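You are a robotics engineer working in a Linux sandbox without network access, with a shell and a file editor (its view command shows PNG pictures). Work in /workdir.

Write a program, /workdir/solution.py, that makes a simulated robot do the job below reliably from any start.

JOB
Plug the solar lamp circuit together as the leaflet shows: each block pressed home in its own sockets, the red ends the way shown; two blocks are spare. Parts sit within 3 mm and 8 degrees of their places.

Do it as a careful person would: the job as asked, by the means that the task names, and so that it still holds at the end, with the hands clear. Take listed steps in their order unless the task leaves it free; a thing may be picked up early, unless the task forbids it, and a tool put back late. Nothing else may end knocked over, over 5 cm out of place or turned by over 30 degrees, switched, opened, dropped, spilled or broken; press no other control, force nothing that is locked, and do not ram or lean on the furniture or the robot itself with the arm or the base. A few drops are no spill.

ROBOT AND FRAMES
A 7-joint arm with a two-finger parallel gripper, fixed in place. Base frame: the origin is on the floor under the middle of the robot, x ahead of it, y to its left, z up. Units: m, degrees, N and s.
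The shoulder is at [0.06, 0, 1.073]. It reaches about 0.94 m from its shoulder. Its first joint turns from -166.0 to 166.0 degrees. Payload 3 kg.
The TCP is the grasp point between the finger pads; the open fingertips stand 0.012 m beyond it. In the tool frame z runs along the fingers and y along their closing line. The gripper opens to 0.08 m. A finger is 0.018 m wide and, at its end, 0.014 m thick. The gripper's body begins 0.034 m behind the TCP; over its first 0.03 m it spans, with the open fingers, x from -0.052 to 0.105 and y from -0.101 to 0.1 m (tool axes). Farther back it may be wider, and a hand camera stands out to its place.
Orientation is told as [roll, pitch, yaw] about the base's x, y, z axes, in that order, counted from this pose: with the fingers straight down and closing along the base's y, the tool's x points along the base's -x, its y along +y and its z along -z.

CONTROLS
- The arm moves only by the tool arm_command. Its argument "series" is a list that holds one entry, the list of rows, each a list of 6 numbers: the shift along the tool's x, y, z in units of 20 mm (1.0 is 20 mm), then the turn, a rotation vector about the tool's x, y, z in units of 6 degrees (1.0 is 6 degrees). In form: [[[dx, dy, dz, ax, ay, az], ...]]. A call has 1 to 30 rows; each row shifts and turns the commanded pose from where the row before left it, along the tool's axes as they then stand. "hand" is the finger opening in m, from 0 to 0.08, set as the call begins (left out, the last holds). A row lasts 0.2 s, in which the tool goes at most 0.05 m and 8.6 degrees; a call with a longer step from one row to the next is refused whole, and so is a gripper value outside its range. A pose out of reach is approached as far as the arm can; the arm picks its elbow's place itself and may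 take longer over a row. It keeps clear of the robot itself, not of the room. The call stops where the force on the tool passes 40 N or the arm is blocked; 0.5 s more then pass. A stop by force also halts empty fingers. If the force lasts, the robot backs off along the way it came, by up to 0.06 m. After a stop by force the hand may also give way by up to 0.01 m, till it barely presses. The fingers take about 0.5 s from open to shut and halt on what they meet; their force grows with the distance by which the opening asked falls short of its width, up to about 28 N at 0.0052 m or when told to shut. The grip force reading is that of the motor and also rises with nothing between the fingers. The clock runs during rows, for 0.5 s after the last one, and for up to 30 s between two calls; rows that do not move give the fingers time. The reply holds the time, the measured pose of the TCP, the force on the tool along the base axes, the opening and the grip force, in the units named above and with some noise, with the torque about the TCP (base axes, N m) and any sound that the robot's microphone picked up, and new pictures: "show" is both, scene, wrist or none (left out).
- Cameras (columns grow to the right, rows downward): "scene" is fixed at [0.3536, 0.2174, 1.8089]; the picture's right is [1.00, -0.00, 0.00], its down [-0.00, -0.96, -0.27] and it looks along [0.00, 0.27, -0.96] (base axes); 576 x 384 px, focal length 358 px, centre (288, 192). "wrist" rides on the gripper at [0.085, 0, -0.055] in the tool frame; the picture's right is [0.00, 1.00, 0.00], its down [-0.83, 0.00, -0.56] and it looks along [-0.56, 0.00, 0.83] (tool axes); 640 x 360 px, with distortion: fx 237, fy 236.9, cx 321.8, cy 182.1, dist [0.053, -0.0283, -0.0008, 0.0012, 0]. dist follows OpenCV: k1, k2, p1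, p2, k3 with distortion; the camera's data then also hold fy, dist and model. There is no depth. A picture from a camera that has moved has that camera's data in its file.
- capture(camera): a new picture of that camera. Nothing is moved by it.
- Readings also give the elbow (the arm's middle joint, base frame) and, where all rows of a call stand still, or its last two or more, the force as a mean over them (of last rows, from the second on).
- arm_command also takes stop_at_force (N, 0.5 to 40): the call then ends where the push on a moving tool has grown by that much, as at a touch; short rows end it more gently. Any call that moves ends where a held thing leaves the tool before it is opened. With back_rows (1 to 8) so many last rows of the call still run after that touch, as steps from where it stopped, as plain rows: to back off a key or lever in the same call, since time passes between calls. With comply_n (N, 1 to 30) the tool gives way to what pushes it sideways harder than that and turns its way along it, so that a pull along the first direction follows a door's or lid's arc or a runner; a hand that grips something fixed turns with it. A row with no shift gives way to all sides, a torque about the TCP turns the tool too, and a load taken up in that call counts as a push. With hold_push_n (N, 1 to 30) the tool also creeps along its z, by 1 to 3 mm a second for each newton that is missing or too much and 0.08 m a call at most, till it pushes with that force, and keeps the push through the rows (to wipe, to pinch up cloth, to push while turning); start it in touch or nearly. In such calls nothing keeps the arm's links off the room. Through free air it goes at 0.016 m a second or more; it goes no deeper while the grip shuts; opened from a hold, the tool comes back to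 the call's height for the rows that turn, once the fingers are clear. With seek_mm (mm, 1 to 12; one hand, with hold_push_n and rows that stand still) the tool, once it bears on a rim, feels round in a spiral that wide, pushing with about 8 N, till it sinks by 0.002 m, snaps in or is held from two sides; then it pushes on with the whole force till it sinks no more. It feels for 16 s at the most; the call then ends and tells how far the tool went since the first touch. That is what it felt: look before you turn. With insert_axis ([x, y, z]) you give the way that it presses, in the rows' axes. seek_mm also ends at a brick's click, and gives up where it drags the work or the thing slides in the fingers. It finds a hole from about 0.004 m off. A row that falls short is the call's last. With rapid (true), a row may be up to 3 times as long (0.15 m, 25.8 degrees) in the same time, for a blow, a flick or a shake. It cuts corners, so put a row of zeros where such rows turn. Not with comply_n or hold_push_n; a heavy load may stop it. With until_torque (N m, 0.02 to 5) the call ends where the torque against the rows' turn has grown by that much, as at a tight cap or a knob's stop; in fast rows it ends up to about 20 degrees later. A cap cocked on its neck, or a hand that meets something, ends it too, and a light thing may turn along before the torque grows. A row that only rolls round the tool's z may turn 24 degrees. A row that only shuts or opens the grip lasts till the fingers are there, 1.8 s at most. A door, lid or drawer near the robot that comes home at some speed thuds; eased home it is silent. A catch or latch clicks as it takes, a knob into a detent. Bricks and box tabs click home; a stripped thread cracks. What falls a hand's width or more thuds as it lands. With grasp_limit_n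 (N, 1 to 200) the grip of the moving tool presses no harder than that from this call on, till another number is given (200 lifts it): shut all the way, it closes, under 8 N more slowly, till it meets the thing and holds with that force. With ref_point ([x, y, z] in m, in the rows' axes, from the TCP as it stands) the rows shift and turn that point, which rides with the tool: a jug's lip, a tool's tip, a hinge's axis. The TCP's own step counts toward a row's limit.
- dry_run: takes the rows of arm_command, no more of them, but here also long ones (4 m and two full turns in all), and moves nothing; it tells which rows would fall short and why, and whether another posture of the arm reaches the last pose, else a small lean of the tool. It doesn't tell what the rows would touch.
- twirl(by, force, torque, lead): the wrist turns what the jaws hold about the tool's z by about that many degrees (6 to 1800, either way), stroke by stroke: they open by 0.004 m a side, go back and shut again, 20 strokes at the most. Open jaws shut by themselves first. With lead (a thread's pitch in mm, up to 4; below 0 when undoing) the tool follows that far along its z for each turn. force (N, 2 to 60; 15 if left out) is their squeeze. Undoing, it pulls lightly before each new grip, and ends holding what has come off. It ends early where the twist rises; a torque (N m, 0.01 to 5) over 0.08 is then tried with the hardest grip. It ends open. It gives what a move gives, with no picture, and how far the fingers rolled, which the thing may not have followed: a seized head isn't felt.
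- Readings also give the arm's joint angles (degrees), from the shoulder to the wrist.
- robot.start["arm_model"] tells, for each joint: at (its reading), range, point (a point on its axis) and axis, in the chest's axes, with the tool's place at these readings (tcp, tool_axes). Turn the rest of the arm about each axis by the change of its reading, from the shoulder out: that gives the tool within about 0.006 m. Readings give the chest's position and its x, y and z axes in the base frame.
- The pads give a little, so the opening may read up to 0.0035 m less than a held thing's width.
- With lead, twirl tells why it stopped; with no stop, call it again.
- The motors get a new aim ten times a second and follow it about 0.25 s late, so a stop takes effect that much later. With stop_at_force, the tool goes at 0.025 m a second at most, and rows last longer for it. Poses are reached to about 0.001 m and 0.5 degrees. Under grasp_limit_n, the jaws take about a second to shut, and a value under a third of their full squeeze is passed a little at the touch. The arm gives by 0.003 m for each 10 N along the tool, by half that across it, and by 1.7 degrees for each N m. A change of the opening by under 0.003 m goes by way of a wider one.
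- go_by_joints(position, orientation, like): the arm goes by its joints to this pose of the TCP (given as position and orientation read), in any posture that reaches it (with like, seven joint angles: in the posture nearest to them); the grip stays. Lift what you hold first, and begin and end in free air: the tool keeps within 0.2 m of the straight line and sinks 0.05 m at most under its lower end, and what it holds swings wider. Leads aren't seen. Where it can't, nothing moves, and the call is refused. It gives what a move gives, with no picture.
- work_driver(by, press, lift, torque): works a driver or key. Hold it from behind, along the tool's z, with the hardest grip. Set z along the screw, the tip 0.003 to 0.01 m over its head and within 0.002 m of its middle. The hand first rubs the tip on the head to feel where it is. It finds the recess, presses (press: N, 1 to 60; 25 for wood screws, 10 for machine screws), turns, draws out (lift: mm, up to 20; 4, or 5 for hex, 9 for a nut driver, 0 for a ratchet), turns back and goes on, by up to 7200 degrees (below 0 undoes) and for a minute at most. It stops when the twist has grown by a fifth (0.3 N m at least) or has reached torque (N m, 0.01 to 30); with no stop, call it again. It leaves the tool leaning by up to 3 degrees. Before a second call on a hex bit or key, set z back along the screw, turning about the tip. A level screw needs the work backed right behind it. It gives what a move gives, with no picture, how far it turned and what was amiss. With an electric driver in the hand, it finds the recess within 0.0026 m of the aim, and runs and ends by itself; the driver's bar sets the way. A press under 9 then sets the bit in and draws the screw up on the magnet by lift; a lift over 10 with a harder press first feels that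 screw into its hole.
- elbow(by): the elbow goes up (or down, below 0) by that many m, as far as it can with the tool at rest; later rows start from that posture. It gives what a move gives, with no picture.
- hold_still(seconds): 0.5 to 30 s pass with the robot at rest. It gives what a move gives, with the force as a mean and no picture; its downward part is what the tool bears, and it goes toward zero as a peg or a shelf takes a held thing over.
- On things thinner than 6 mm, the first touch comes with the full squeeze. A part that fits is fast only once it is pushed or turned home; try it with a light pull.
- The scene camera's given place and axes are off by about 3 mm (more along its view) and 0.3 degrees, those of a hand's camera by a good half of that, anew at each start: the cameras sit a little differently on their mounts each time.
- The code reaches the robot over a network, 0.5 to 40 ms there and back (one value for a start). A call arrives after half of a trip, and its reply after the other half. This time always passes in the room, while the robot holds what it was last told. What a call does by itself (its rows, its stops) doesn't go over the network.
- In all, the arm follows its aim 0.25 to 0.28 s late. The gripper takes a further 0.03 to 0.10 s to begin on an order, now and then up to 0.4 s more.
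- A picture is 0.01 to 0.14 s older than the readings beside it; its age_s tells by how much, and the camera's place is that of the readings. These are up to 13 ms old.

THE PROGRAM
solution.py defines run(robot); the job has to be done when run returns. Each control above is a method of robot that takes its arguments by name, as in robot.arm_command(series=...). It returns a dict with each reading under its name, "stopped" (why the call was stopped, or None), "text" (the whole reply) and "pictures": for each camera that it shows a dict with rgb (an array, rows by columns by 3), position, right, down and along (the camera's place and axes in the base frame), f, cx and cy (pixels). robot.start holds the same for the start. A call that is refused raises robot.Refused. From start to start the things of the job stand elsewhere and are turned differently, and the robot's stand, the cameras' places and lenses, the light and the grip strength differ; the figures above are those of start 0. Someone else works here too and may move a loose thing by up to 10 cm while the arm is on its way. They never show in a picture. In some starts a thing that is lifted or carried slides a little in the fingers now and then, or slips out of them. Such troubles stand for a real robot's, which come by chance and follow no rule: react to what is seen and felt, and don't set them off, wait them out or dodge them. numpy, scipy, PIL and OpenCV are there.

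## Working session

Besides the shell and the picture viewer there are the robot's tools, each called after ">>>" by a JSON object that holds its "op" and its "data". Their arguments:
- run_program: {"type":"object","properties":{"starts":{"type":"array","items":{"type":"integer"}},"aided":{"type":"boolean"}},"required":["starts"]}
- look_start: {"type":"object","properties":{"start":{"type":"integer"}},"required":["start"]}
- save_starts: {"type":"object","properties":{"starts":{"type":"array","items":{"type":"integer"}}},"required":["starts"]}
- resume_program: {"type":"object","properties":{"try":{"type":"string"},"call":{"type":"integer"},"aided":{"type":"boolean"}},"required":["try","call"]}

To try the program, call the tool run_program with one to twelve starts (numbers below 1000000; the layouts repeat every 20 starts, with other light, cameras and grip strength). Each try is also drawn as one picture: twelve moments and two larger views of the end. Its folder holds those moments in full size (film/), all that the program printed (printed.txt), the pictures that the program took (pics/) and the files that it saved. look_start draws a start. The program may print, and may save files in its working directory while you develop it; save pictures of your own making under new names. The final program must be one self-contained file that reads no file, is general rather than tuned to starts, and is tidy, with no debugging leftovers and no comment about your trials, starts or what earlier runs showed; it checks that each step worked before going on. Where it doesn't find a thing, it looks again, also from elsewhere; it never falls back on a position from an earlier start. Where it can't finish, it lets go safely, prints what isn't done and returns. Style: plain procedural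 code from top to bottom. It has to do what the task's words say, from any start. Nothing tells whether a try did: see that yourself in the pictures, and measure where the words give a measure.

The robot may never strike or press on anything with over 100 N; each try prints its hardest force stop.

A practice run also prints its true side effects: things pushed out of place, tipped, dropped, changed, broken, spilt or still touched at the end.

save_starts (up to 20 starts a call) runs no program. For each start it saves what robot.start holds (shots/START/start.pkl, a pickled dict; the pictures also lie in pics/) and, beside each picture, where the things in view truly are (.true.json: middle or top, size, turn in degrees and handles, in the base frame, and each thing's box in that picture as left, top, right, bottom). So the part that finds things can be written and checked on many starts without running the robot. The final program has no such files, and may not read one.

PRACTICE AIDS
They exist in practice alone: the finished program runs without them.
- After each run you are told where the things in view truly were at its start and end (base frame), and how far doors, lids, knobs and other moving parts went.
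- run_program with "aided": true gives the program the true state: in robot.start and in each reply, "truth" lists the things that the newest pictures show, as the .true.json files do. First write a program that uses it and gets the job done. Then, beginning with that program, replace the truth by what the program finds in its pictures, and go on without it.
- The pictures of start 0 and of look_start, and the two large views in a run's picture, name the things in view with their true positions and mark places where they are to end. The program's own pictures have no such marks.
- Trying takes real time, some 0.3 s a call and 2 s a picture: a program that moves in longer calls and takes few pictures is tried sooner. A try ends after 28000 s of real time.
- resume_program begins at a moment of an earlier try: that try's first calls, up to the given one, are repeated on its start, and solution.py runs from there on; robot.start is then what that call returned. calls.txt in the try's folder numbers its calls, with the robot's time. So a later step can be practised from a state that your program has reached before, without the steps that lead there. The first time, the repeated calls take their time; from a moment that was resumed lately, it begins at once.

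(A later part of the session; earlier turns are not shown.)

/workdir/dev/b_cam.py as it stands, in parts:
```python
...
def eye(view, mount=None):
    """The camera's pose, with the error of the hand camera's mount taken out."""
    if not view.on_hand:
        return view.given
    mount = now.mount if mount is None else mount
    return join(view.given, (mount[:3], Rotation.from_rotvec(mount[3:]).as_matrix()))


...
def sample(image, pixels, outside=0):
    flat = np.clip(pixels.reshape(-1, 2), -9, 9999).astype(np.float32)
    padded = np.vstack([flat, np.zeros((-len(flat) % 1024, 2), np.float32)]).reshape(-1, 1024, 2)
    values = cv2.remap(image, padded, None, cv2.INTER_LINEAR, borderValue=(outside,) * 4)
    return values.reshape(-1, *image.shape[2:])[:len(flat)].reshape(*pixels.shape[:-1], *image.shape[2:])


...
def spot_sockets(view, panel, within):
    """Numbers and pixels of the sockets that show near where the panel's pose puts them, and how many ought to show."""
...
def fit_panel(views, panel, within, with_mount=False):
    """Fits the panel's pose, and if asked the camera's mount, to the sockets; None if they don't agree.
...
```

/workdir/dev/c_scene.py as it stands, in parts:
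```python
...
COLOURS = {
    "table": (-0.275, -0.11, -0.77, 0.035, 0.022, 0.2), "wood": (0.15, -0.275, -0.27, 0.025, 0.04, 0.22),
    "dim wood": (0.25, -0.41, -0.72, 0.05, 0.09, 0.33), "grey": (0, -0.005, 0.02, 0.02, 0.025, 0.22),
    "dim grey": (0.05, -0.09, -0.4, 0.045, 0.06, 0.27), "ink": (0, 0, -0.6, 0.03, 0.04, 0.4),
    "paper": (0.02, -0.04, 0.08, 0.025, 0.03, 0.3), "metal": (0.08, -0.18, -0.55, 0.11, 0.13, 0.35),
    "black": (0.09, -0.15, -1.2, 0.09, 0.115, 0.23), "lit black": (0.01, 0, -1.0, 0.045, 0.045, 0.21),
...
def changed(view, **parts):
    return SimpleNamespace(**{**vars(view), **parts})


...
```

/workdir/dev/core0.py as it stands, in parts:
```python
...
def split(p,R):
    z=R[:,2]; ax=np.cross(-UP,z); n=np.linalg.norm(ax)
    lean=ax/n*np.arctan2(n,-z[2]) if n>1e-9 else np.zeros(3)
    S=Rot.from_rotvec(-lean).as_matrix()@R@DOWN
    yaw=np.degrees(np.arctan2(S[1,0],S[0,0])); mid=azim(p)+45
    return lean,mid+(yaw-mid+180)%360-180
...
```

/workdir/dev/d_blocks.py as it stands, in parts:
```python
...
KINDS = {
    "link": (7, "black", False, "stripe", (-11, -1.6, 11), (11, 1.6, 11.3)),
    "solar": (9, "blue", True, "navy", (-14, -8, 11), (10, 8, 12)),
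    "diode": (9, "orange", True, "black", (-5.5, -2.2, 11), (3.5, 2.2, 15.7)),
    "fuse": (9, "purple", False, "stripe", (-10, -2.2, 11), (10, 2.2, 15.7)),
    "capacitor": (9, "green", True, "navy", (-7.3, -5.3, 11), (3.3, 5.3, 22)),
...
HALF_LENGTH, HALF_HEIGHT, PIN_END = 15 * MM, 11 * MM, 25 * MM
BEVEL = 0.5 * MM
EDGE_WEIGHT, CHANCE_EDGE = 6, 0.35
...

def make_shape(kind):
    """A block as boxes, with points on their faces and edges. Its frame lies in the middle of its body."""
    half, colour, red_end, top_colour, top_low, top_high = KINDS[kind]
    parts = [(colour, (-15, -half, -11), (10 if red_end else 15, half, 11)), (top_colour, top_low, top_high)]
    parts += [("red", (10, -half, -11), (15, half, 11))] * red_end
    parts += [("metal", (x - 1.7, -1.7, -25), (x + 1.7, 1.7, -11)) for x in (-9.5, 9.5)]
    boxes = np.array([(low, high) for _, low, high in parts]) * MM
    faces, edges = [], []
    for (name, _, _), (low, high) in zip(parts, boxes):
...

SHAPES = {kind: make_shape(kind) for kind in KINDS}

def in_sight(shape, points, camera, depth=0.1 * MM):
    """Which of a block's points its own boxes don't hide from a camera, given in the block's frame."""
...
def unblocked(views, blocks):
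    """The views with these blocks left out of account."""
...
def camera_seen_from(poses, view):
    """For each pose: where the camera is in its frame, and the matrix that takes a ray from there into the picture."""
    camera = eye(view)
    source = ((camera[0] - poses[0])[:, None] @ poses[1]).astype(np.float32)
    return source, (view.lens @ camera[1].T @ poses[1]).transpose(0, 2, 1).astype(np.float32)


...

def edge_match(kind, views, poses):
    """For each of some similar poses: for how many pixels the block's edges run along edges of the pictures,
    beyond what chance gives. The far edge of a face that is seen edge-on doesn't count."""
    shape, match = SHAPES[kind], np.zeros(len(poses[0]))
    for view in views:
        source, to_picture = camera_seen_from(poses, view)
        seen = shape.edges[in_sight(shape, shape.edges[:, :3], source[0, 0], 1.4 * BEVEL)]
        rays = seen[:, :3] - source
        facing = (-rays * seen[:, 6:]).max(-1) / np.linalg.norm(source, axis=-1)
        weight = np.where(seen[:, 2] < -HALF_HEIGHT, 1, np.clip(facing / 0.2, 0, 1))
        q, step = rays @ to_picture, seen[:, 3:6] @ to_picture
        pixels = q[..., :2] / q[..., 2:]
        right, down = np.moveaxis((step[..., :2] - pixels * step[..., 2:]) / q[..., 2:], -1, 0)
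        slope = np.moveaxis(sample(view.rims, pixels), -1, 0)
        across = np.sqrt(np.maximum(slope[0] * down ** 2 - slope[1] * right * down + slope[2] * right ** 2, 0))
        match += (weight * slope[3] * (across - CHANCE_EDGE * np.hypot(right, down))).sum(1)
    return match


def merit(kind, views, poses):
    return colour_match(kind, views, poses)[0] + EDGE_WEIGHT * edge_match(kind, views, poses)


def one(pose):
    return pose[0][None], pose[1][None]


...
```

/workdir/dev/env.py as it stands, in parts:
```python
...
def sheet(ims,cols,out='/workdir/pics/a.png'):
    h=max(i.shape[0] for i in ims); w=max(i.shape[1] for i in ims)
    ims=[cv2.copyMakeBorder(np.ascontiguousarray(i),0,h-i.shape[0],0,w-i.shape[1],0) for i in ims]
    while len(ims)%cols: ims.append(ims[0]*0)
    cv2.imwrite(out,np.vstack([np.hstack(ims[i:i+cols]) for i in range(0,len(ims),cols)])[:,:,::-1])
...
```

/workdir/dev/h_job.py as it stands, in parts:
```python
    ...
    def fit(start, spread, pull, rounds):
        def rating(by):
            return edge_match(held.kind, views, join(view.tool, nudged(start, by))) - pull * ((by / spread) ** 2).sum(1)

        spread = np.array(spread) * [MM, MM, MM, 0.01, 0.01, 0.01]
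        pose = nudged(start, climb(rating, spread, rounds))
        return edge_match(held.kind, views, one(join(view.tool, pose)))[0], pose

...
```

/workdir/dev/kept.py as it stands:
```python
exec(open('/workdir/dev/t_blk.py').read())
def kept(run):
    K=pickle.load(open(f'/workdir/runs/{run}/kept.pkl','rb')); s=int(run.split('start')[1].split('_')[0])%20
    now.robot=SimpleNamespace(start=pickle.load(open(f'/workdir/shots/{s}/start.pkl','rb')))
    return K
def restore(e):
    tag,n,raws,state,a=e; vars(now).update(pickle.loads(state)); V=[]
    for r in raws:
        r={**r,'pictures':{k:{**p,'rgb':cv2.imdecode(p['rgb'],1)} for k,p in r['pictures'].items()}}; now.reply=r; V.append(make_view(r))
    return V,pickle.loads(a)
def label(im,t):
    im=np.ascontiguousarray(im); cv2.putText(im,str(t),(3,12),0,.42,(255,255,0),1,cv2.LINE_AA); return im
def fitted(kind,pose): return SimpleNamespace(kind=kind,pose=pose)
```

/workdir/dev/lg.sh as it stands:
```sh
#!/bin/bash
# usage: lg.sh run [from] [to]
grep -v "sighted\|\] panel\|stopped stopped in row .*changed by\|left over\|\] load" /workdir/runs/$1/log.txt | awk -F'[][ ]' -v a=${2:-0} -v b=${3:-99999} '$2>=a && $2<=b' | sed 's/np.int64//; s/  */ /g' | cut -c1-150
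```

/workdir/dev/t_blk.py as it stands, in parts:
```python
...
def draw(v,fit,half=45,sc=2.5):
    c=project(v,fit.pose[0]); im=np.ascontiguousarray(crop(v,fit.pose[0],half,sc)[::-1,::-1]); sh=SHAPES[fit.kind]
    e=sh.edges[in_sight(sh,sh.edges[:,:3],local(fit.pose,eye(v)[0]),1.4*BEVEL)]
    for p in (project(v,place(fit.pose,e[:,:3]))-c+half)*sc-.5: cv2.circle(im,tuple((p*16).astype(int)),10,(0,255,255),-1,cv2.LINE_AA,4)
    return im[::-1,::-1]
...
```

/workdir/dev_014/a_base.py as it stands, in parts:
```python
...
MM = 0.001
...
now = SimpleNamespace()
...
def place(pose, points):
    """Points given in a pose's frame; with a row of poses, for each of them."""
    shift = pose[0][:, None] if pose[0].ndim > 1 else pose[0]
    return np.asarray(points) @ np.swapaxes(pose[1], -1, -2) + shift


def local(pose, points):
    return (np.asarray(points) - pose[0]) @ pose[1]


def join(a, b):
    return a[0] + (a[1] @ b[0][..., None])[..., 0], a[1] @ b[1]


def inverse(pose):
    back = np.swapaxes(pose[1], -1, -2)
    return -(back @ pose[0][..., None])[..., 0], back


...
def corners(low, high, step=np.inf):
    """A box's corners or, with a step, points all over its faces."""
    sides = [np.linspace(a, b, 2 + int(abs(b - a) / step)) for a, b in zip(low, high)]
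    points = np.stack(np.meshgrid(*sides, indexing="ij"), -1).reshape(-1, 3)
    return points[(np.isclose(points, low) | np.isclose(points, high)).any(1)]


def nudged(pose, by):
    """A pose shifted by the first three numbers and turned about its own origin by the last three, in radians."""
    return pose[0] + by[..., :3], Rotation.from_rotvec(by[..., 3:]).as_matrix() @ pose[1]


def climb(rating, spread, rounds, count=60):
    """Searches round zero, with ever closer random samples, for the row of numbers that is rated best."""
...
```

>>> {"op": "run_program", "data": {"starts": [27,23]}}

```text
start 27: the program ran to its end; ended at 1068 s after 546 calls; force stops 0; side effects: none; picture: runs/017_start27/film.png
truly, at the start (base frame, m): solar block middle [0.4, 0.72, 0.778], turned 145.0 degrees; diode block middle [0.301, 0.411, 0.78], turned 98.0 degrees; capacitor block middle [0.202, 0.549, 0.782], turned 96.0 degrees; fuse block middle [0.504, 0.438, 0.78], turned 116.0 degrees; resistor block middle [0.243, 0.694, 0.78], turned 92.0 degrees; lamp block middle [0.444, 0.277, 0.783], turned 74.0 degrees; link block middle [0.293, 0.478, 0.777], turned 34.0 degrees; link block middle [0.408, 0.336, 0.777], turned 10.0 degrees; link block middle [0.253, 0.816, 0.777], turned 94.0 degrees; link block middle [0.233, 0.484, 0.777], turned -91.0 degrees; link block middle [0.116, 0.625, 0.777], turned 144.0 degrees; link block middle [0.54, 0.247, 0.777], turned 145.0 degrees; socket panel middle [0.368, 0.58, 0.77], turned -45.0 degrees; circuit work board middle [0.35, 0.562, 0.762], turned -45.0 degrees; spare resistor block middle [0.554, 0.28, 0.782], turned -45.0 degrees; circuit leaflet middle [0.527, 0.777, 0.883], turned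 -45.0 degrees
truly, at the end (base frame, m): solar block middle [0.325, 0.664, 0.786], turned 45.0 degrees; diode block middle [0.367, 0.664, 0.788], turned 135.0 degrees; capacitor block middle [0.367, 0.622, 0.791], turned 44.0 degrees; fuse block middle [0.409, 0.622, 0.788], turned -45.0 degrees; resistor block middle [0.452, 0.537, 0.788], turned 45.0 degrees; lamp block middle [0.551, 0.452, 0.785], turned 136.0 degrees; link block middle [0.367, 0.495, 0.785], turned -45.0 degrees; link block middle [0.324, 0.537, 0.785], turned 135.0 degrees; link block middle [0.452, 0.579, 0.785], turned 135.0 degrees; link block middle [0.282, 0.58, 0.785], turned -45.0 degrees; link block middle [0.324, 0.579, 0.785], turned -136.0 degrees; link block middle [0.282, 0.622, 0.785], turned -135.0 degrees; spare resistor block middle [0.554, 0.28, 0.782], turned -45.0 degrees; circuit work board middle [0.35, 0.562, 0.762], turned -45.0 degrees; socket panel middle [0.367, 0.579, 0.77], turned -45.0 degrees
Setback: the hand met something
Setback: the hand met something
Setback: the hand met something
Setback: the capacitor block has slid in the fingers
Setback: the capacitor block has slid in the fingers
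Setback: the hand met something
Setback: the hand met something
Setback: the capacitor block has slid in the fingers
The lamp block isn't in its seat.
Setback: the lamp block has slid in the fingers
Setback: the lamp block has slid in the fingers
Setback: there is no place for the lamp block
Setback: there is no place for the lamp block
Setback: there is no place for the lamp block
Setback: there is no place for the lamp block
Setback: there is no place for the lamp block
Setback: there is no place for the lamp block
Setback: there is no place for the lamp block
Setback: there is no place for the lamp block
Setback: there is no place for the lamp block
Setback: there is no place for the lamp block
Not done: the lamp block at (90, -30) mm on the panel.

start 23: the program ran to its end; ended at 1192 s after 594 calls; force stops 0; side effects: none; picture: runs/017_start23/film.png
truly, at the start (base frame, m): solar block middle [0.206, 0.486, 0.778], turned 71.0 degrees; diode block middle [0.289, 0.345, 0.78], turned 139.0 degrees; capacitor block middle [0.105, 0.571, 0.782], turned -153.0 degrees; fuse block middle [0.494, 0.216, 0.78], turned -154.0 degrees; resistor block middle [0.211, 0.663, 0.78], turned 23.0 degrees; lamp block middle [0.723, 0.313, 0.783], turned -10.0 degrees; link block middle [0.029, 0.718, 0.757], turned 89.0 degrees; link block middle [0.521, 0.375, 0.777], turned -100.0 degrees; link block middle [0.064, 0.721, 0.757], turned 146.0 degrees; link block middle [0.482, 0.342, 0.777], turned 172.0 degrees; link block middle [0.025, 0.617, 0.777], turned -128.0 degrees; link block middle [0.591, 0.221, 0.777], turned -67.0 degrees; spare resistor block middle [0.59, 0.174, 0.782], turned -45.0 degrees; socket panel middle [0.403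, 0.474, 0.77], turned -45.0 degrees; circuit work board middle [0.385, 0.456, 0.762], turned -45.0 degrees
truly, at the end (base frame, m): solar block middle [0.359, 0.557, 0.786], turned 45.0 degrees; diode block middle [0.402, 0.557, 0.788], turned 135.0 degrees; capacitor block middle [0.402, 0.515, 0.791], turned 45.0 degrees; fuse block middle [0.444, 0.515, 0.788], turned 135.0 degrees; lamp block middle [0.444, 0.387, 0.791], turned 45.0 degrees; link block middle [0.359, 0.473, 0.785], turned -135.0 degrees; link block middle [0.401, 0.388, 0.785], turned -46.0 degrees; link block middle [0.317, 0.473, 0.785], turned 135.0 degrees; link block middle [0.317, 0.515, 0.785], turned -136.0 degrees; link block middle [0.359, 0.43, 0.785], turned -45.0 degrees; circuit work board middle [0.385, 0.456, 0.762], turned -45.0 degrees; socket panel middle [0.402, 0.472, 0.77], turned -45.0 degrees; spare lamp block middle [0.227, 0.706, 0.785], turned -45.0 degrees; spare resistor block middle [0.59, 0.174, 0.782], turned -45.0 degrees; circuit leaflet middle [0.592, 0.672, 0.883], turned -40.0 degrees
The lamp block isn't in its seat.
Setback: the lift was stopped
The lamp block has slipped out.
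The lamp block isn't in its seat.
All twelve blocks are plugged in.
```

```bash
cd /workdir; dev/lg.sh 017_start27 330 520 | cut -c1-130; echo; dev/lg.sh 017_start27 0 330 | grep "short\|SETB"
```

```text
[330 670s] hover fuse 2.7 2083 [0.472 0.296 0. ]
[334 677s] grip fuse (1, -1, 0, (0)) 0.018 0.018 26.9 [ 0.152 -0.44 0.471]
[336 680s] held fuse 104 [ 1.7 0.4 -1. ] 1.3 far 4 [ 2.5 0.5 -1.5] 1.5
[336 680s] deliver fuse True [-0. 0.059 0.011] [0. 0. 1.] 1.1
[338 688s] held fuse 87 [ 1.4 0.3 -0.7] 0.6 far 4 [ 2.5 0.3 -1.4] 1.4
[340 692s] held fuse 76 [ 0.7 0.3 -0.4] 0.7 far 20 [ 2.9 0.5 -2.9] -2.3
[344 698s] short fuse [ 1.1 0.1 12.6] False the force on the tool changed by
[345 701s] stopped stopped in row 3: it sank and bears again, or is held from two sides; the commanded pose is now the measured on
[345 701s] short fuse [ 0.9 -0.3 0.8] True it sank and bears again, or is h
[346 702s] snapped None
[350 708s] seated fuse 2.3 2211
[359 721s] inspected capacitor 2.7 [-0.096 -0.139 0.003] [-0. 0. 1.] 96.3
[362 733s] hover capacitor 2.7 2083 [ 0.129 -0.246 0. ]
[366 740s] grip capacitor (1, 1, 0, (0)) 0.018 0.018 27.1 [ 1. -0.2 0.2]
[368 743s] held capacitor 57 [-0. 0.6 -0.5] 0.6 far 23 [ 3. 0.4 -3.6] -2.1
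[368 743s] deliver capacitor False [ 0.193 -0.08 0.009] [0. 0. 1.] 2.8
[370 746s] held capacitor 68 [ 0.2 -0.1 -0.1] -0.6 far 0 [ 0.2 -0.1 -0.1] -0.7
[372 751s] sockets 0 0
[372 751s] held capacitor 77 [0.1 0. 0. ] -0.2 far 0 [0.1 0. 0. ] -0.1
[374 754s] SETBACK the hand met something
[376 756s] held capacitor 66 [ 0.2 -0.1 -0.1] -0.7 far 2 [ 0.4 -0.2 -0.3] -0.9
[376 756s] deliver capacitor False [ 0.159 -0.08 0.009] [0. 0. 1.] 3.3
[378 759s] held capacitor 67 [-0. 0. 0.3] 0.4 far 1 [-0.1 0. 0.5] 0.7
[380 764s] sockets 1 1
[380 764s] held capacitor 68 [0. 0. 0.2] 0.2 far 0 [0. 0.1 0.2] 0.2
[382 766s] SETBACK the hand met something
[384 769s] held capacitor 72 [ 0.1 -0. -0.1] -0.8 far 0 [ 0.2 -0. -0.1] -0.9
[384 769s] deliver capacitor False [ 0.193 -0.08 0.009] [0. 0. 1.] 3.3
[386 771s] held capacitor 71 [ 0.2 -0. -0.1] -0.7 far 0 [ 0.3 -0. -0.2] -0.7
[388 775s] sockets 0 0
[388 775s] held capacitor 70 [-0.1 0. -0. ] -0.7 far 57 [ 8.3 0.4 11.4] 50.3
[388 775s] SETBACK the capacitor block has slid in the fingers
[390 778s] held capacitor 79 [ 0.5 -0.6 -0.3] -0.2 far 8 [ 1.7 -0.5 -1. ] 0.1
[390 778s] deliver capacitor False [0.22 0.04 0.009] [0. 0. 1.] 48.0
[392 783s] held capacitor 7 [-0. 0.2 0.1] 0.1 far 45 [-8.7 -0.3 -2.5] -9.7
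[394 787s] sockets 0 0
[394 787s] held capacitor 67 [1. 0.1 0.4] 3.6 far 27 [4.2 0.5 1.4] 16.0
[394 787s] SETBACK the capacitor block has slid in the fingers
[396 790s] held capacitor 24 [-0.3 -0.7 0.1] -1.0 far 13 [-0.8 -0.3 -5.9] -19.4
[396 790s] deliver capacitor False [-0.13 -0.14 -0.007] [-1. 0. 0.] 35.6
[398 796s] held capacitor 53 [-0.9 -0.3 -0.1] -3.2 far 10 [-3. -0.3 -0.2] -9.0
[400 801s] sockets 1 1
[400 801s] held capacitor 32 [-0.3 -0.4 -0.2] -2.0 far 3 [-2.8 -0.3 -0.4] -9.1
[401 803s] SETBACK the hand met something
[403 805s] held capacitor 57 [-1.5 -0.3 -0. ] -4.6 far 15 [-5.1 -0.5 -2.9] -23.7
[403 805s] deliver capacitor False [-0.13 -0.14 -0.007] [-1. 0. 0.] 40.1
[405 808s] held capacitor 63 [-1.8 -0.4 0.1] -5.1 far 13 [-5. -0.6 -2.9] -23.8
[407 814s] sockets 1 1
[407 814s] held capacitor 40 [-0.5 -0.4 -0. ] -2.0 far 5 [-2.8 -0.2 -0.4] -9.0
[408 815s] SETBACK the hand met something
[410 818s] held capacitor 59 [-1.6 -0.4 -0. ] -4.9 far 15 [-5.2 -0.4 -2.7] -23.8
[410 818s] deliver capacitor False [-0.14 -0.14 -0.007] [-1. 0. 0.] 40.4
[412 820s] held capacitor 58 [-1.8 -0.4 0.1] -5.1 far 16 [-5.3 -0.3 -2.7] -23.7
[414 825s] sockets 1 1
[414 825s] held capacitor 22 [-0.5 -0.4 -0.1] -2.1 far 21 [-5. -0.3 -2.8] -23.4
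[414 825s] SETBACK the capacitor block has slid in the fingers
[416 829s] held capacitor 67 [-0.2 -0. 0. ] -0.5 far 24 [ 0.6 -0.3 -6.4] -32.5
[416 829s] deliver capacitor True [-0.031 0.029 0.011] [0. 0. 1.] 1.7
[419 834s] held capacitor 60 [ 0.4 -0. -0.4] 0.6 far 1 [ 0.7 -0. -0.7] 0.4
[421 839s] held capacitor 66 [ 0.4 -0. -0.4] 0.6 far 0 [ 0.6 -0. -0.6] 0.5
[424 843s] short capacitor [-0.7 0.2 16.1] False the force on the tool changed by
[425 848s] stopped stopped in row 3: it sank and bears again, or is held from two sides; the commanded pose is now the measured on
[425 848s] short capacitor [-2.8 0.4 3.4] True it sank and bears again, or is h
[426 849s] snapped None
[430 855s] seated capacitor 2.1 2346
[436 866s] inspected lamp 2.4 [ 0.268 -0.161 0.003] [-0. -0. 1.] 73.9
[439 876s] hover lamp 2.0 2136 [ 0.292 -0.251 0. ]
[444 884s] grip lamp (1, 1, 0, (0)) 0.018 0.018 27.2 [-0.209 0.765 -0.256]
[446 887s] held lamp 92 [ 1.3 0. -1. ] 0.5 far 10 [ 1.8 -0. -1.4] 0.7
[446 887s] deliver lamp True [ 0.09 -0.031 0.011] [0. 0. 1.] 1.7
[448 890s] held lamp 68 [ 1.2 0. -1. ] 0.8 far 11 [ 1.9 -0. -1.5] 1.0
[450 895s] sockets 3 3
[450 895s] held lamp 65 [ 1.2 0.4 -1.1] 0.5 far 3 [ 2. 0.3 -1.5] 0.6
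[453 899s] short lamp [ 0.2 1.2 14.5] False the force on the tool changed by
[454 902s] stopped stopped in row 3: it sank and bears again, or is held from two sides; the commanded pose is now the measured on
[454 902s] short lamp [-1.4 0.3 1.5] True it sank and bears again, or is h
[455 903s] snapped None
[459 910s] seated lamp 0.662 2429
[466 922s] inspected resistor 2.3 [-0.169 -0.007 0.003] [0. 0. 1.] 93.0
[468 931s] hover resistor 2.6 1998 [ 0.257 -0.154 0. ]
[472 938s] grip resistor (1, 1, 0, (0)) 0.018 0.018 27.1 [ 0.114 -0.27 0.359]
[474 941s] held resistor 92 [ 1.4 0.2 -0.9] 1.7 far 4 [ 2.4 0.2 -1.5] 2.4
[474 941s] deliver resistor True [0.09 0.029 0.011] [0. 0. 1.] 1.7
[476 945s] held resistor 89 [ 1.1 0.2 -0.7] 1.5 far 4 [ 1.9 0.1 -1.4] 1.7
[478 949s] held resistor 98 [ 1.2 0.2 -0.8] 1.3 far 4 [ 2.1 0.1 -1.4] 1.8
[482 955s] short resistor [-0. 0. 14.5] False the force on the tool changed by
[483 958s] stopped stopped in row 3: it sank and bears again, or is held from two sides; the commanded pose is now the measured on
[483 958s] short resistor [-1.5 -0. 1.1] True it sank and bears again, or is h
[484 959s] snapped None
[488 965s] seated resistor 2.8 2233
[495 976s] seated link 1.4 9159
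[495 976s] seated link 1.1 4863
[495 976s] seated link 1.0 2670
[495 976s] seated link 0.878 6936
[495 976s] seated link 0.799 8385
[495 976s] seated link 1.3 4804
[495 976s] seated diode 2.3 8007
[495 976s] seated solar 2.3 11448
[495 976s] seated fuse 2.1 4426
[495 976s] seated capacitor 2.0 6977
[495 976s] seated lamp 0.171 5952
[495 976s] seated resistor 2.4 6884
[502 991s] inspected lamp 1.0 [ 0.09 -0.03 0.01] [0.041 0.015 0.999] 44.7
[505 1001s] hover lamp 0.929 2296 [-0.2 1.1 0. ]
[509 1008s] grip lamp (1, 1, 0, (0)) 0.018 0.018 27.3 [ 0.124 0.567 -0.897]
[510 1008s] HEARD pop
[511 1011s] held lamp 66 [ 2.4 0.1 -2.1] 2.6 far 14 [ 4.6 0.2 -4.6] -0.4
[511 1011s] deliver lamp False [ 0.176 -0.08 0.009] [0. 0. 1.] 0.637
[513 1016s] held lamp 69 [ 2.7 0. -2.4] 2.1 far 8 [ 4.3 0.1 -3.3] 2.8
[515 1020s] sockets 0 0
[515 1020s] held lamp 71 [ 2.6 0.1 -2.2] 2.4 far 70 [13.4 0.2 5.9] 48.8
[515 1020s] SETBACK the lamp block has slid in the fingers
[517 1023s] held lamp 55 [-0.3 -0.5 0.8] 2.7 far 12 [-5. -0.1 -4.4] -3.8
[517 1023s] deliver lamp False [0.232 0.04 0.009] [0. 0. 1.] 49.1
[519 1026s] held lamp -12 [-0.5 0.1 -0.3] -3.1 far 58 [-6.3 -0.1 -5.9] -13.2

[53 129s] short link [-0.4 -0.1 11.9] False the force on the tool changed by
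[54 131s] short link [-0.1 0.5 -0.2] True it sank and bears again, or is h
[83 186s] short link [ 0. 0.8 12. ] False the force on the tool changed by
[84 189s] short link [-0.2 0.2 0. ] True it sank and bears again, or is h
[112 242s] short link [-0.1 -0.1 -0.3] True : the force on the tool changed b
[112 242s] short link [-0.1 -0.1 -0.3] True : the force on the tool changed b
[141 292s] short link [-0.1 -0.1 0.2] True : the force on the tool changed b
[141 292s] short link [-0.1 -0.1 0.2] True : the force on the tool changed b
[170 351s] short link [-0.2 -0.2 0.6] True : the force on the tool changed b
[170 351s] short link [-0.2 -0.2 0.6] True : the force on the tool changed b
[198 403s] short link [1. 0.3 0.8] True : the force on the tool changed b
[198 403s] short link [1. 0.3 0.8] True : the force on the tool changed b
[225 454s] short diode [-0.9 0.2 0.9] True : the force on the tool changed b
[225 454s] short diode [-0.9 0.2 0.9] True : the force on the tool changed b
[251 504s] short solar [-0.2 -0.7 13.2] True the force on the tool changed by
[252 507s] short solar [-0.8 -1.7 -0.8] True it sank and bears again, or is h
[277 554s] short solar [ 0.8 -0.1 15.2] False the force on the tool changed by
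[278 560s] short solar [-1.5 0.5 1.2] True it sank and bears again, or is h
[304 614s] SETBACK the hand met something
[314 630s] short fuse [ 0.3 0.1 12.5] True the force on the tool changed by
[315 638s] short fuse [2.3 1.4 0.3] True it sank and bears again, or is h
```

```bash
cd /workdir; dev/lg.sh 017_start23 425 600 | cut -c1-130; echo; dev/lg.sh 017_start23 0 425 | grep "short\|SETB" | uniq
```

```text
[425 876s] held lamp 112 [ 1.6 0.1 -0.9] 0.7 far 2 [ 2. 0.1 -1.1] 0.9
[425 876s] deliver lamp True [ 0.09 -0.03 0.011] [0. 0. 1.] 1.1
[428 880s] held lamp 78 [ 1.5 0. -0.8] 0.9 far 5 [ 1.7 -0. -1. ] 1.0
[430 884s] sockets 2 2
[430 884s] held lamp 67 [ 1.7 0.2 -0.9] 0.8 far 1 [ 2. 0.2 -1.2] 0.9
[433 889s] short lamp [-0.1 0.6 14.9] False the force on the tool changed by
[434 893s] stopped stopped in row 3: it sank and bears again, or is held from two sides; the commanded pose is now the measured on
[434 893s] short lamp [-2.2 0.2 1.3] True it sank and bears again, or is h
[435 894s] snapped None
[439 900s] seated lamp 0.797 2496
[446 914s] inspected resistor 2.4 [-0.27 -0.001 0.003] [-0. 0. 1.] -155.4
[449 921s] hover resistor 2.5 2033 [-0.191 0.141 0. ]
[453 928s] grip resistor (1, 1, 0, (0)) 0.017 0.018 39.6 [ 0.103 -0.073 0.326]
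[455 931s] held resistor 96 [ 0.8 0.2 -1. ] 0.6 far 2 [ 1.2 0.2 -1.3] 1.0
[455 931s] deliver resistor True [0.089 0.029 0.011] [0. 0. 1.] 0.7
[457 937s] held resistor 103 [ 0.9 0.2 -1.2] 1.5 far 4 [ 1.3 0.1 -1.5] 1.7
[459 942s] held resistor 92 [ 0.7 0.2 -1.1] 1.5 far 3 [ 1.3 0.3 -1.5] 1.7
[462 946s] short resistor [-0.2 -0.4 14.9] False the force on the tool changed by
[463 950s] stopped stopped in row 3: it sank and bears again, or is held from two sides; the commanded pose is now the measured on
[463 950s] short resistor [-1.7 -0.2 1.2] True it sank and bears again, or is h
[464 951s] snapped None
[468 957s] seated resistor 2.8 2384
[474 968s] seated link 0.917 6127
[474 968s] seated link 0.724 8549
[474 968s] seated link 1.0 8871
[474 968s] seated link 0.7 5684
[474 968s] seated link 0.942 5054
[474 968s] seated link 0.68 3746
[474 968s] seated diode 1.8 5233
[474 968s] seated solar 2.5 4768
[474 968s] seated fuse 2.0 6985
[474 968s] seated capacitor 2.2 5128
[474 968s] seated lamp 0.238 8048
[474 968s] seated resistor 2.3 5944
[480 981s] inspected lamp 1.4 [ 0.09 -0.03 0.011] [0.01 0.018 1. ] 45.4
[482 986s] hover lamp 1.4 2427 [ 0.908 -0.364 0. ]
[486 993s] grip lamp (1, 1, 0, (0)) 0.018 0.018 40.0 [ 0.089 -0.362 0.025]
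[487 993s] HEARD pop
[487 995s] stopped stopped in row 5: the held thing left the tool; the commanded pose is now the measured one [0.5, 0.2, 0.2]
[487 995s] SETBACK the lift was stopped
[503 1025s] inspected lamp 2.4 [ 0.181 -0.018 -0.013] [ 0. -1. 0.] 29.9
[506 1033s] hover lamp 2.4 2457 [ 0.332 -0.131 0. ]
[510 1040s] grip lamp (0, 1, 0, (0)) 0.029 0.03 39.8 [-0.322 0.715 0.307]
[512 1043s] held lamp 93 [ 1.5 0.3 -1. ] 1.3 far 0 [ 1.7 0.4 -1.2] 1.5
[512 1043s] deliver lamp False [ 0.23 -0.03 -0.013] [ 0. -1. 0.] 1.3
[515 1048s] held lamp 93 [ 1.2 0.4 -0.7] 2.1 far 1 [ 1.3 0.4 -0.7] 2.2
[517 1053s] sockets 0 0
[517 1053s] held lamp 99 [ 1.3 0.3 -0.7] 2.0 far 1 [ 1.3 0.4 -0.8] 2.1
[520 1057s] short lamp [ 0.1 -1.2 -0.5] True the force on the tool changed by
[520 1057s] short lamp [ 0.1 -1.2 -0.5] True the force on the tool changed by
[530 1072s] inspected lamp 2.1 [ 0.232 -0.029 -0.013] [ 0. -1. -0.] 60.2
[532 1078s] hover lamp 1.9 2575 [0.678 0.112 0. ]
[538 1089s] grip lamp (0, 1, 0, (-20)) 0.029 0.03 39.8 [-0.663 -0.735 0.173]
[540 1092s] held lamp 73 [-0.1 0.2 -1. ] 0.3 far -1 [ 1.7 0.1 -3. ] -2.2
[540 1092s] deliver lamp True [ 0.09 -0.031 0.011] [0. 0. 1.] 69.7
[543 1098s] held lamp 99 [-0.1 0.2 -0.6] -1.3 far 1 [ 0.3 0.2 -0.9] -1.1
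[545 1102s] held lamp 106 [ 0.2 0.3 -0.8] -1.4 far 0 [ 0.5 0.3 -0.9] -1.3
[549 1110s] short lamp [ 0.2 -0.4 0.9] True : the force on the tool changed b
[549 1110s] short lamp [ 0.2 -0.4 0.9] True : the force on the tool changed b
[550 1111s] snapped None
[554 1117s] seated lamp -0.1 1833
[561 1133s] inspected lamp 0.892 [ 0.09 -0.031 0.011] [-0.042 -0.051 0.998] 44.4
[564 1142s] hover lamp 0.814 2403 [ 0.4 -1.9 0. ]
[568 1150s] grip lamp (1, 1, 0, (0)) 0.018 0.018 39.8 [-0.098 0.026 -0.701]
[569 1150s] HEARD pop
[570 1153s] held lamp 84 [ 1.5 0.3 -0.6] -1.7 far 8 [ 2. 0.5 -0.9] -1.6
[570 1153s] deliver lamp True [ 0.09 -0.031 0.011] [0. 0. 1.] 1.1
[572 1156s] held lamp 82 [ 1.4 0.3 -0.5] -1.7 far 5 [ 1.6 0.3 -0.7] -1.8
[574 1160s] sockets 2 2
[574 1160s] held lamp 76 [ 1.7 0.3 -0.7] -1.7 far 6 [ 2.1 0.4 -1. ] -1.6
[579 1166s] short lamp [-0. -0.2 14.6] False the force on the tool changed by
[580 1170s] stopped stopped in row 3: it sank and bears again, or is held from two sides; the commanded pose is now the measured o
[580 1170s] short lamp [-1.7 -0.2 1.4] True it sank and bears again, or is h
[581 1171s] snapped None
[585 1177s] sockets 4 4
[585 1177s] seated lamp 0.75 2479
[591 1188s] seated link 1.1 6009
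[591 1188s] seated link 1.1 6469
[591 1188s] seated link 1.2 9331
[591 1188s] seated link 0.713 6060
[591 1188s] seated link 0.655 5506
[591 1188s] seated link 0.795 9481
[591 1188s] seated diode 2.5 5277
[591 1188s] seated solar 2.5 4411
[591 1188s] seated fuse 2.2 7270
[591 1188s] seated capacitor 2.2 5677
[591 1188s] seated resistor 2.5 14049
[591 1188s] seated lamp 0.652 10358
[594 1192s] END cpu 204 left 0

[52 128s] short link [ 0.2 -0.3 0.2] True : the force on the tool changed b
[80 187s] short link [ 0.3 -0.1 0.2] True : the force on the tool changed b
[110 242s] short link [ 0.4 -0. 0.1] True : the force on the tool changed b
[140 303s] short link [-0.2 0.3 0.3] True : the force on the tool changed b
[169 362s] short link [-0.8 -0.3 9.8] True the force on the tool changed by
[170 368s] short link [ 1.3 3.2 -3.8] True it sank and bears again, or is h
[197 420s] short link [-0.7 -0.1 0.7] True : the force on the tool changed b
[225 474s] short link [-0.4 1. 0.2] True the force on the tool changed by
[253 528s] short link [-0. 1. 7.2] True the force on the tool changed by
[254 538s] short link [ 0.4 2. -5.6] True it sank and bears again, or is h
[282 592s] short link [ 0.8 -0.1 -0.4] True : the force on the tool changed b
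[310 645s] short diode [-0.8 -0.3 12.6] False the force on the tool changed by
[311 648s] short diode [-1.2 0.2 1.1] True it sank and bears again, or is h
[338 701s] short solar [-0. 0. 15.6] False the force on the tool changed by
[339 704s] short solar [-1.7 0.6 1.7] True it sank and bears again, or is h
[370 764s] short fuse [ 1.4 -0.1 1. ] True : the force on the tool changed b
[401 823s] short capacitor [ 0.2 0. 14.6] False the force on the tool changed by
[402 827s] short capacitor [-1.7 0.2 1.4] True it sank and bears again, or is h
```

```bash
cd /workdir; dev/lg.sh 017_start27 235 318 | grep "held\|deliver" | cut -c1-110; cat > dev/t_held2.py <<'E'
exec(open('/workdir/dev/kept.py').read())
ims=[]
for run in sys.argv[1].split(','):
  for e in kept(run):
    if e[0]=='held' and (len(sys.argv)<3 or str(e[1]) in sys.argv[2].split(',')):
        (v,),(kind,before,pose,far)=restore(e)
        ims.append(label(draw(v,fitted(kind,join(v.tool,pose)),65,2.2),e[1]))
        ims.append(label(draw(v,fitted(kind,join(v.tool,far)),65,2.2),'far'))
sheet(ims[:16],4)
E
python3 dev/t_held2.py 017_start27 242,368,388,515,340,296
```

```text
[244 491s] held solar 101 [ 0.1 -0.2 -0.7] 1.0 far 22 [ 2.7 0.2 -3.1] -0.3
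[244 491s] deliver solar False [ 0.159 -0.08 0.009] [0. 0. 1.] 15.3
[246 496s] held solar 118 [-0.3 -0.1 0.3] 0.1 far 0 [-0.5 -0.1 0.5] 0.2
[248 500s] held solar 100 [0.3 0. 0.2] 1.7 far -1 [0.4 0.1 0.3] 2.0
[252 507s] stopped stopped in row 3: it sank and bears again, or is held from two sides; the commanded pose is
[270 540s] held solar 88 [ 1.9 0.3 -1.8] 1.6 far 4 [ 2.5 0.4 -2.2] 2.3
[270 540s] deliver solar True [-0.09 0.029 0.011] [0. 0. 1.] 1.5
[272 546s] held solar 89 [ 1.5 0.3 -1.4] 0.8 far 4 [ 2.6 0.3 -2.1] 1.7
[274 550s] held solar 82 [ 1.5 0.3 -1.5] 0.8 far 7 [ 3.3 0.3 -2.5] 2.0
[278 560s] stopped stopped in row 3: it sank and bears again, or is held from two sides; the commanded pose is
[298 603s] held fuse 98 [ 1. -0.1 -0.4] 1.1 far 15 [ 2.5 -0. -1.4] 1.4
[298 603s] deliver fuse True [-0. 0.059 0.011] [0. 0. 1.] 1.6
[300 607s] held fuse 105 [ 1.5 0.1 -0.7] 1.1 far 8 [ 1.9 0.1 -1. ] 1.6
[302 611s] held fuse 83 [ 0.9 0.1 -0.3] 0.7 far 20 [ 3.5 0.3 -3.4] -3.0
[306 617s] held fuse 106 [-0.1 -0.1 0.2] 0.1 far 1 [-0.1 -0.2 0.2] 0.1
[306 617s] deliver fuse False [ 0.176 -0.08 0.009] [0. 0. 1.] 3.6
[308 621s] held fuse 88 [ 0.1 -0.2 0. ] 0.2 far 3 [ 0.1 -0.3 0.1] 0.3
[310 625s] held fuse 89 [ 0.1 -0.1 0.3] 0.9 far 15 [-0.9 -0.3 2.2] 4.4
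[315 638s] stopped stopped in row 3: it sank and bears again, or is held from two sides; the commanded pose is
```

View /workdir/pics/a.png

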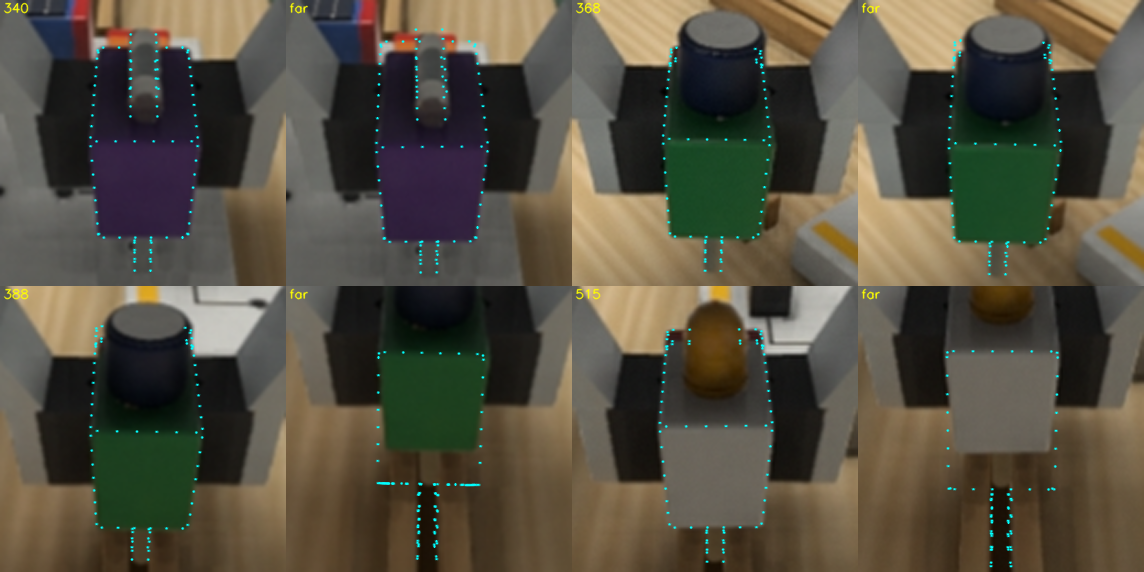

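```bash
cd /workdir; python3 - <<'E'
exec(open('dev/ed.py').read()) if False else None
open('dev/ed.py','w').write('''def sub(f,a,b,n=1):
    s=open(f).read(); assert s.count(a)==n,(f,a,s.count(a)); open(f,'w').write(s.replace(a,b))
def between(f,a,b,new):
    s=open(f).read(); i=s.index(a); j=s.index(b,i) if b else len(s); open(f,'w').write(s[:i]+new+s[j:])
A,B,C,D,E,F,G,H=['/workdir/dev/'+n+'.py' for n in 'a_base b_cam c_scene d_blocks e_room f_look g_plan h_job'.split()]
''')
exec(open('dev/ed.py').read())
between(D,'def make_shape','SHAPES = {','''def face_points(low, high):
    """Rows of a point, the normal and the area, all over a box's faces."""
    counts = np.ceil((high - low) / (3 * MM) - 0.01).astype(int)
    steps = (high - low) / counts
    cells = [a + step * (np.arange(count) + 0.5) for a, step, count in zip(low, steps, counts)]
    return [(*point, *np.eye(3)[k] * side, steps.prod() / steps[k]) for k in range(3) for side, level in ((-1, low[k]), (1, high[k]))
            for point in itertools.product(*cells[:k], [level], *cells[k + 1:])]


def edge_points(low, high, radius, creases):
    """Rows for the pieces of a rounded box's edges: the middle of the rounding, the piece itself,
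    the sum of the normals of the two faces that meet there, the radius, and whether it shows against the box itself."""
    rows = []
    for k in range(3):
        count = int(np.ceil((high[k] - low[k]) / (3 * MM) - 0.2))
        piece = np.eye(3)[k] * (high[k] - low[k] - radius) / max(count, 1)
        for number, sides in itertools.product(range(count), itertools.product((-1, 1), repeat=2)):
            sides = np.insert(sides, k, 0)
            middle = (low + high) / 2 + sides * ((high - low) / 2 - radius) + piece * (number - (count - 1) / 2)
            rows.append((*middle, *piece, *sides, radius, creases))
    return np.array(rows)


def make_shape(kind):
    """A block as boxes, with points on their faces and edges. Its frame lies in the middle of its body."""
    half, colour, red_end, top_colour, top_low, top_high = KINDS[kind]
    parts = [(colour, (-15, -half, -11), (10 if red_end else 15, half, 11)), (top_colour, top_low, top_high)]
    parts += [("red", (10, -half, -11), (15, half, 11))] * red_end
    parts += [("metal", (x - 1.7, -1.7, -25), (x + 1.7, 1.7, -11)) for x in (-9.5, 9.5)]
    boxes = np.array([(low, high) for _, low, high in parts]) * MM
    faces = []
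    for (name, _, _), box in zip(parts, boxes):
        for row in face_points(*box):
            look = "stripe" if (kind, name, row[5]) == ("capacitor", "navy", 1) else name
            faces.append((*row, *COLOURS[look], *COLOURS.get("lit " + look, COLOURS[look])))
    faces = np.random.default_rng(0).permutation(np.array(faces, np.float32))
    outside = faces[:, None, :3] + faces[:, None, 3:6] * 0.1 * MM
    faces = faces[~((outside > boxes[:, 0]) & (outside < boxes[:, 1])).all(2).any(1)]
    body = np.array([15, half, 11]) * MM
    pins = np.vstack([edge_points(*box, 1.7 * MM, False) for box in boxes[-2:]])
    edges = [edge_points(-body, body, ROUNDING, True), pins[pins[:, 8] <= 0]]
    if kind == "link":
        stripe = edge_points(*boxes[1], 0, True)
        edges.append(stripe[stripe[:, 8] > 0] * (1, 1, 1, 1, 1, 1, 0, 0, 1, 1, 1))
    if red_end:
        ring = edge_points(-body, boxes[0, 1], 0, True)
        edges.append(ring[ring[:, 6] > 0] * (1, 1, 1, 1, 1, 1, 0, 1, 1, 1, 1))
    return SimpleNamespace(half=half * MM, polar=red_end, boxes=boxes, faces=faces, edges=np.vstack(edges).astype(np.float32),
                           tips=np.vstack([corners(*box) for box in boxes]))


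''')
sub(D,"BEVEL = 0.5 * MM","ROUNDING = 1.0 * MM")
between(D,'def edge_match','def merit','''def edges_seen(shape, camera):
    """The pieces of a block's edges that show to a camera, given in its frame, and the points at which they show."""
    middle, sides = shape.edges[:, :3], shape.edges[:, 6:9]
    facing = (camera - middle) * sides
    at_rim = (facing < 0).any(1) & (facing > 0).any(1)
    outward = sides * np.where(at_rim[:, None], np.abs(facing).sum(1, keepdims=True) - np.abs(facing), 1)
    points = middle + outward / np.linalg.norm(outward, axis=1, keepdims=True) * shape.edges[:, 9:10]
    shown = (at_rim | (shape.edges[:, 10] > 0)) & in_sight(shape, points, camera, MM)
    return shape.edges[shown], points[shown]


def edge_match(kind, views, poses):
    """For each of some similar poses: for how many pixels the block's edges run along edges of the pictures,
    beyond what chance gives. The far edge of a face that is seen edge-on doesn't count."""
    match = np.zeros(len(poses[0]))
    for view in views:
        source, to_picture = camera_seen_from(poses, view)
        seen, points = edges_seen(SHAPES[kind], source[0, 0])
        rays, distance = points - source, np.linalg.norm(source, axis=-1)
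        weight = np.clip((-rays * seen[:, 6:9]).max(-1) / distance / 0.2, 0, 1) * distance / distance[0]
        q, piece = rays @ to_picture, seen[:, 3:6] @ to_picture
        pixels = q[..., :2] / q[..., 2:]
        right, down = np.moveaxis((piece[..., :2] - pixels * piece[..., 2:]) / q[..., 2:], -1, 0)
        slope = np.moveaxis(sample(view.rims, pixels), -1, 0)
        across = np.sqrt(np.maximum(slope[0] * down ** 2 - slope[1] * right * down + slope[2] * right ** 2, 0))
        match += (weight * slope[3] * (across - CHANCE_EDGE * np.hypot(right, down))).sum(1)
    return match


''')
sub('dev/t_blk.py',"""    e=sh.edges[in_sight(sh,sh.edges[:,:3],local(fit.pose,eye(v)[0]),1.4*BEVEL)]
""","""    e=edges_seen(sh,local(fit.pose,eye(v)[0]))[1]
""")
E
cat > dev/t_h5.py <<'E'
exec(open('/workdir/dev/kept.py').read())
trace=quiet
def data(runs):
  out=[]
  for run in runs:
    for e in kept(run):
      if e[0]=='snapped':
        (v,),(held,seat)=restore(e); on=join(inverse(now.panel),seat); now.held=held
        n=len(spot_sockets(v,now.panel,4*MM)[0]); p=fit_panel([v],now.panel,4*MM)
        if p is None or n<5: continue
        out.append(SimpleNamespace(run=run,n=e[1],v=v,kind=held.kind,g=held.gripped,true=join(inverse(v.tool),join(p,on)),mount=now.mount.copy(),white=now.white.copy()))
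  return out
dif=lambda a,b:np.r_[(a[0]-b[0])*1000,Rotation.from_matrix(a[1]@b[1].T).as_rotvec(degrees=True)]
def free(d):
    now.mount,now.white=d.mount,d.white; views=unblocked([changed(d.v,free=np.ones_like(d.v.free),edge=edges(d.v))],[])
    sp=np.array([1.5,.5,1.5,1,4,1])*[MM,MM,MM,.01,.01,.01]
    p=nudged(d.true,climb(lambda by:edge_match(d.kind,views,join(d.v.tool,nudged(d.true,by)))-.1*((by/sp)**2).sum(1),sp,20))
    tip=lambda P:place(P,[[0,0,-.025]])[0]
    return p,(tip(p)-tip(d.true))*1000,(tip(d.g)-tip(d.true))*1000,edge_match(d.kind,views,one(join(d.v.tool,p)))[0]
if sys.argv[0].endswith('t_h5.py'):
  D=data(sys.argv[1].split(','))
  for r in sys.argv[2:]:
    ROUNDING=float(r)*MM; SHAPES={k:make_shape(k) for k in KINDS}; print('r',r); R=[free(d) for d in D]
    for name,sel in (('link',lambda d:d.kind=='link'),('wide',lambda d:d.kind!='link')):
        E=np.array([np.r_[dif(x[0],d.true)[[0,1,2,4]],x[1],x[3]] for d,x in zip(D,R) if sel(d)]); print(' ',name,len(E),np.median(E,0).round(1),E.std(0).round(1))
  for d,x in zip(D,R): print(d.run[4:],d.n,d.kind,'fit',dif(x[0],d.true).round(1),'tip',x[1].round(1),'prior',dif(d.g,d.true).round(1),round(x[3]))
  ims=[]
  for d,x in zip(D,R): now.mount=d.mount; ims.append(label(draw(d.v,fitted(d.kind,join(d.v.tool,d.true)),60,2.2),d.n))
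  sheet(ims[:15],5)
E
python3 dev/t_h5.py 017_start27,017_start23 0.3 0.8 1.5 1.0
```

```text
r 0.3
  link 11 [-3.7 -0.   2.5 -1.  -4.  -0.3  2.5 83.4] [ 0.6  0.2  0.5  1.1  0.8  0.3  0.5 21.1]
  wide 11 [-1.3 -0.   0.7  0.3 -1.2  0.2  0.6 79.4] [ 0.4  0.3  0.7  1.9  0.6  0.8  1.1 17.9]
r 0.8
  link 11 [-2.9 -0.   2.  -1.2 -3.4 -0.3  2.  76.9] [ 0.8  0.2  0.8  1.   0.8  0.3  0.8 22.7]
  wide 11 [-0.4  0.1  0.2  0.8  0.1  0.2  0.2 81.7] [ 0.4  0.3  0.4  1.1  0.5  0.7  0.8 16.5]
r 1.5
  link 11 [-1.9 -0.   1.3 -0.4 -2.4 -0.4  1.3 77.2] [ 1.1  0.2  1.1  1.1  1.   0.4  1.1 22.1]
  wide 11 [ 0.4  0.1 -0.5  1.1  0.6  0.2 -0.5 82.6] [ 0.7  0.3  0.9  1.9  1.   0.7  1.1 16.1]
r 1.0
  link 11 [-2.7 -0.   1.8 -1.1 -3.2 -0.3  1.8 76. ] [ 1.   0.2  1.   1.   1.   0.3  1.  23.2]
  wide 11 [-0.2  0.   0.   1.   0.2  0.2  0.  78.9] [ 0.5  0.2  0.6  1.3  0.7  0.6  0.9 16.9]
start27 55 link fit [-2.9 -0.1  2.   1.3 -1.4  0.4] tip [-3.5 -0.7  1.9] prior [ 0.3 -0.1 -0.1 -1.2 -0.2  0.1] 80
start27 85 link fit [-5.1 -0.   4.  -0.3  0.1 -0. ] tip [-5.   0.1  4. ] prior [ 0.3 -0.1  0.  -0.2 -0.3 -0.1] 53
start27 113 link fit [-5.  -0.2  4.3  0.2  0.2  0. ] tip [-5.  -0.3  4.3] prior [ 0.2 -0.2 -0.2  0.2  0.2  0.1] 54
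start27 142 link fit [-1.9  0.   1.2  0.   0.6 -0.2] tip [-1.6  0.   1.2] prior [ 0.1 -0.2  0.4  0.2 -1.4  0.2] 143
start27 171 link fit [-2.2  0.4  1.4  0.  -0.5 -0.2] tip [-2.4  0.4  1.4] prior [-0.7 -0.2 -0.1 -0.1  0.4  0.5] 73
start27 226 diode fit [-0.3  0.1  0.  -1.5  0.2  0.7] tip [-0.2  0.8  0. ] prior [-0.4 -0.2 -0.4  0.1 -0.1  0.1] 87
start27 279 solar fit [-1.5  0.1 -1.8 -0.4 -0.7 -0.4] tip [-1.9  0.3 -1.8] prior [-0.3 -0.1  0.2 -0.1 -0.9 -0.4] 70
start27 346 fuse fit [ 0.   0.3 -0.1 -1.6  0.2 -0. ] tip [ 0.1  1.  -0.1] prior [ 0.2 -0.2 -0.3  0.4 -0.3 -0.1] 62
start27 426 capacitor fit [-0.2  0.   0.1 -0.3  2.   0.8] tip [0.7 0.2 0. ] prior [ 2.6  0.2 -2.7 -0.1 -1.4  0.1] 56
start27 484 resistor fit [ 0.2 -0.  -0.4 -0.6  1.3  0.1] tip [ 0.7  0.3 -0.4] prior [ 0.1 -0.3 -0.3 -0.2 -0.2 -0.3] 104
start23 53 link fit [-2.1 -0.1  1.2 -0.3 -1.4 -1.1] tip [-2.7  0.1  1.2] prior [ 0.2 -0.1 -0.9  0.8  0.4 -0.6] 76
start23 81 link fit [-2.4  0.   1.6  1.  -1.5 -0.4] tip [-3.  -0.4  1.6] prior [-0.1 -0.1 -0.1  0.6  0.  -0.3] 75
start23 111 link fit [-2.7 -0.1  1.9  0.9 -1.2  1. ] tip [-3.3 -0.5  1.9] prior [-0.7 -0.1  0.1 -0.3  0.2  0.3] 91
start23 141 link fit [-2.7 -0.   1.6  1.  -1.1  0.6] tip [-3.2 -0.4  1.6] prior [-0.6 -0.1 -0.7 -0.   0.7  0.4] 88
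start23 198 link fit [-3.5  0.1  2.9 -0.1  1.5 -0.8] tip [-2.8  0.1  2.9] prior [ 0.1 -0.4  0.2 -0.2 -1.2  0.2] 66
start23 283 link fit [-2.5  0.1  1.8  0.9 -1.6  0. ] tip [-3.3 -0.3  1.8] prior [ 0.5  0.   2.  -0.4  0.6 -0.3] 85
start23 312 diode fit [-0.5  0.1  0.2 -0.3  0.  -0.2] tip [-0.5  0.2  0.1] prior [-0.2 -0.2 -0.2  0.8  0.  -0.2] 96
start23 340 solar fit [-0.2 -0.  -0.2  1.6  1.2  0.8] tip [ 0.3 -0.7 -0.2] prior [ 0.4  0.  -0.4 -1.5 -0.2  0.4] 79
start23 371 fuse fit [ 0.1 -0.3 -0.2  1.1  1.  -0.2] tip [ 0.6 -0.8 -0.2] prior [-0.3 -0.3 -0.2  0.7  0.  -0.5] 75
start23 403 capacitor fit [-0.7 -0.2  0.5  1.8  2.  -0. ] tip [ 0.2 -1.   0.5] prior [-0.4 -0.2 -0.1  0.6  0.  -0.3] 59
start23 464 resistor fit [-0.7 -0.2  0.5  0.7  0.6  0.6] tip [-0.5 -0.6  0.5] prior [ 0.8 -0.3 -0.  -0.5 -0.3  0.1] 100
start23 550 lamp fit [-0.1  0.6  0.5  0.9  4.3 -0.2] tip [0.6 0.5 2.2] prior [ 0.3 -0.   0.2  0.3  0.9 -0. ] 100
```

```bash
cd /workdir; cat > dev/t_x.py <<'E'
exec(open('/workdir/dev/t_h5.py').read())
D=data(['017_start27','017_start23']); ims=[]
for d in D:
    if d.n in (85,142,111,283):
        now.mount=d.mount; v=changed(d.v,rgb=(255*(d.v.rgb/255.)**.55).astype(np.uint8)); ims.append(label(draw(v,fitted(d.kind,join(d.v.tool,d.true)),55,4),d.n))
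sheet(ims,2)
E
python3 dev/t_x.py
```

```text
(no output)
```

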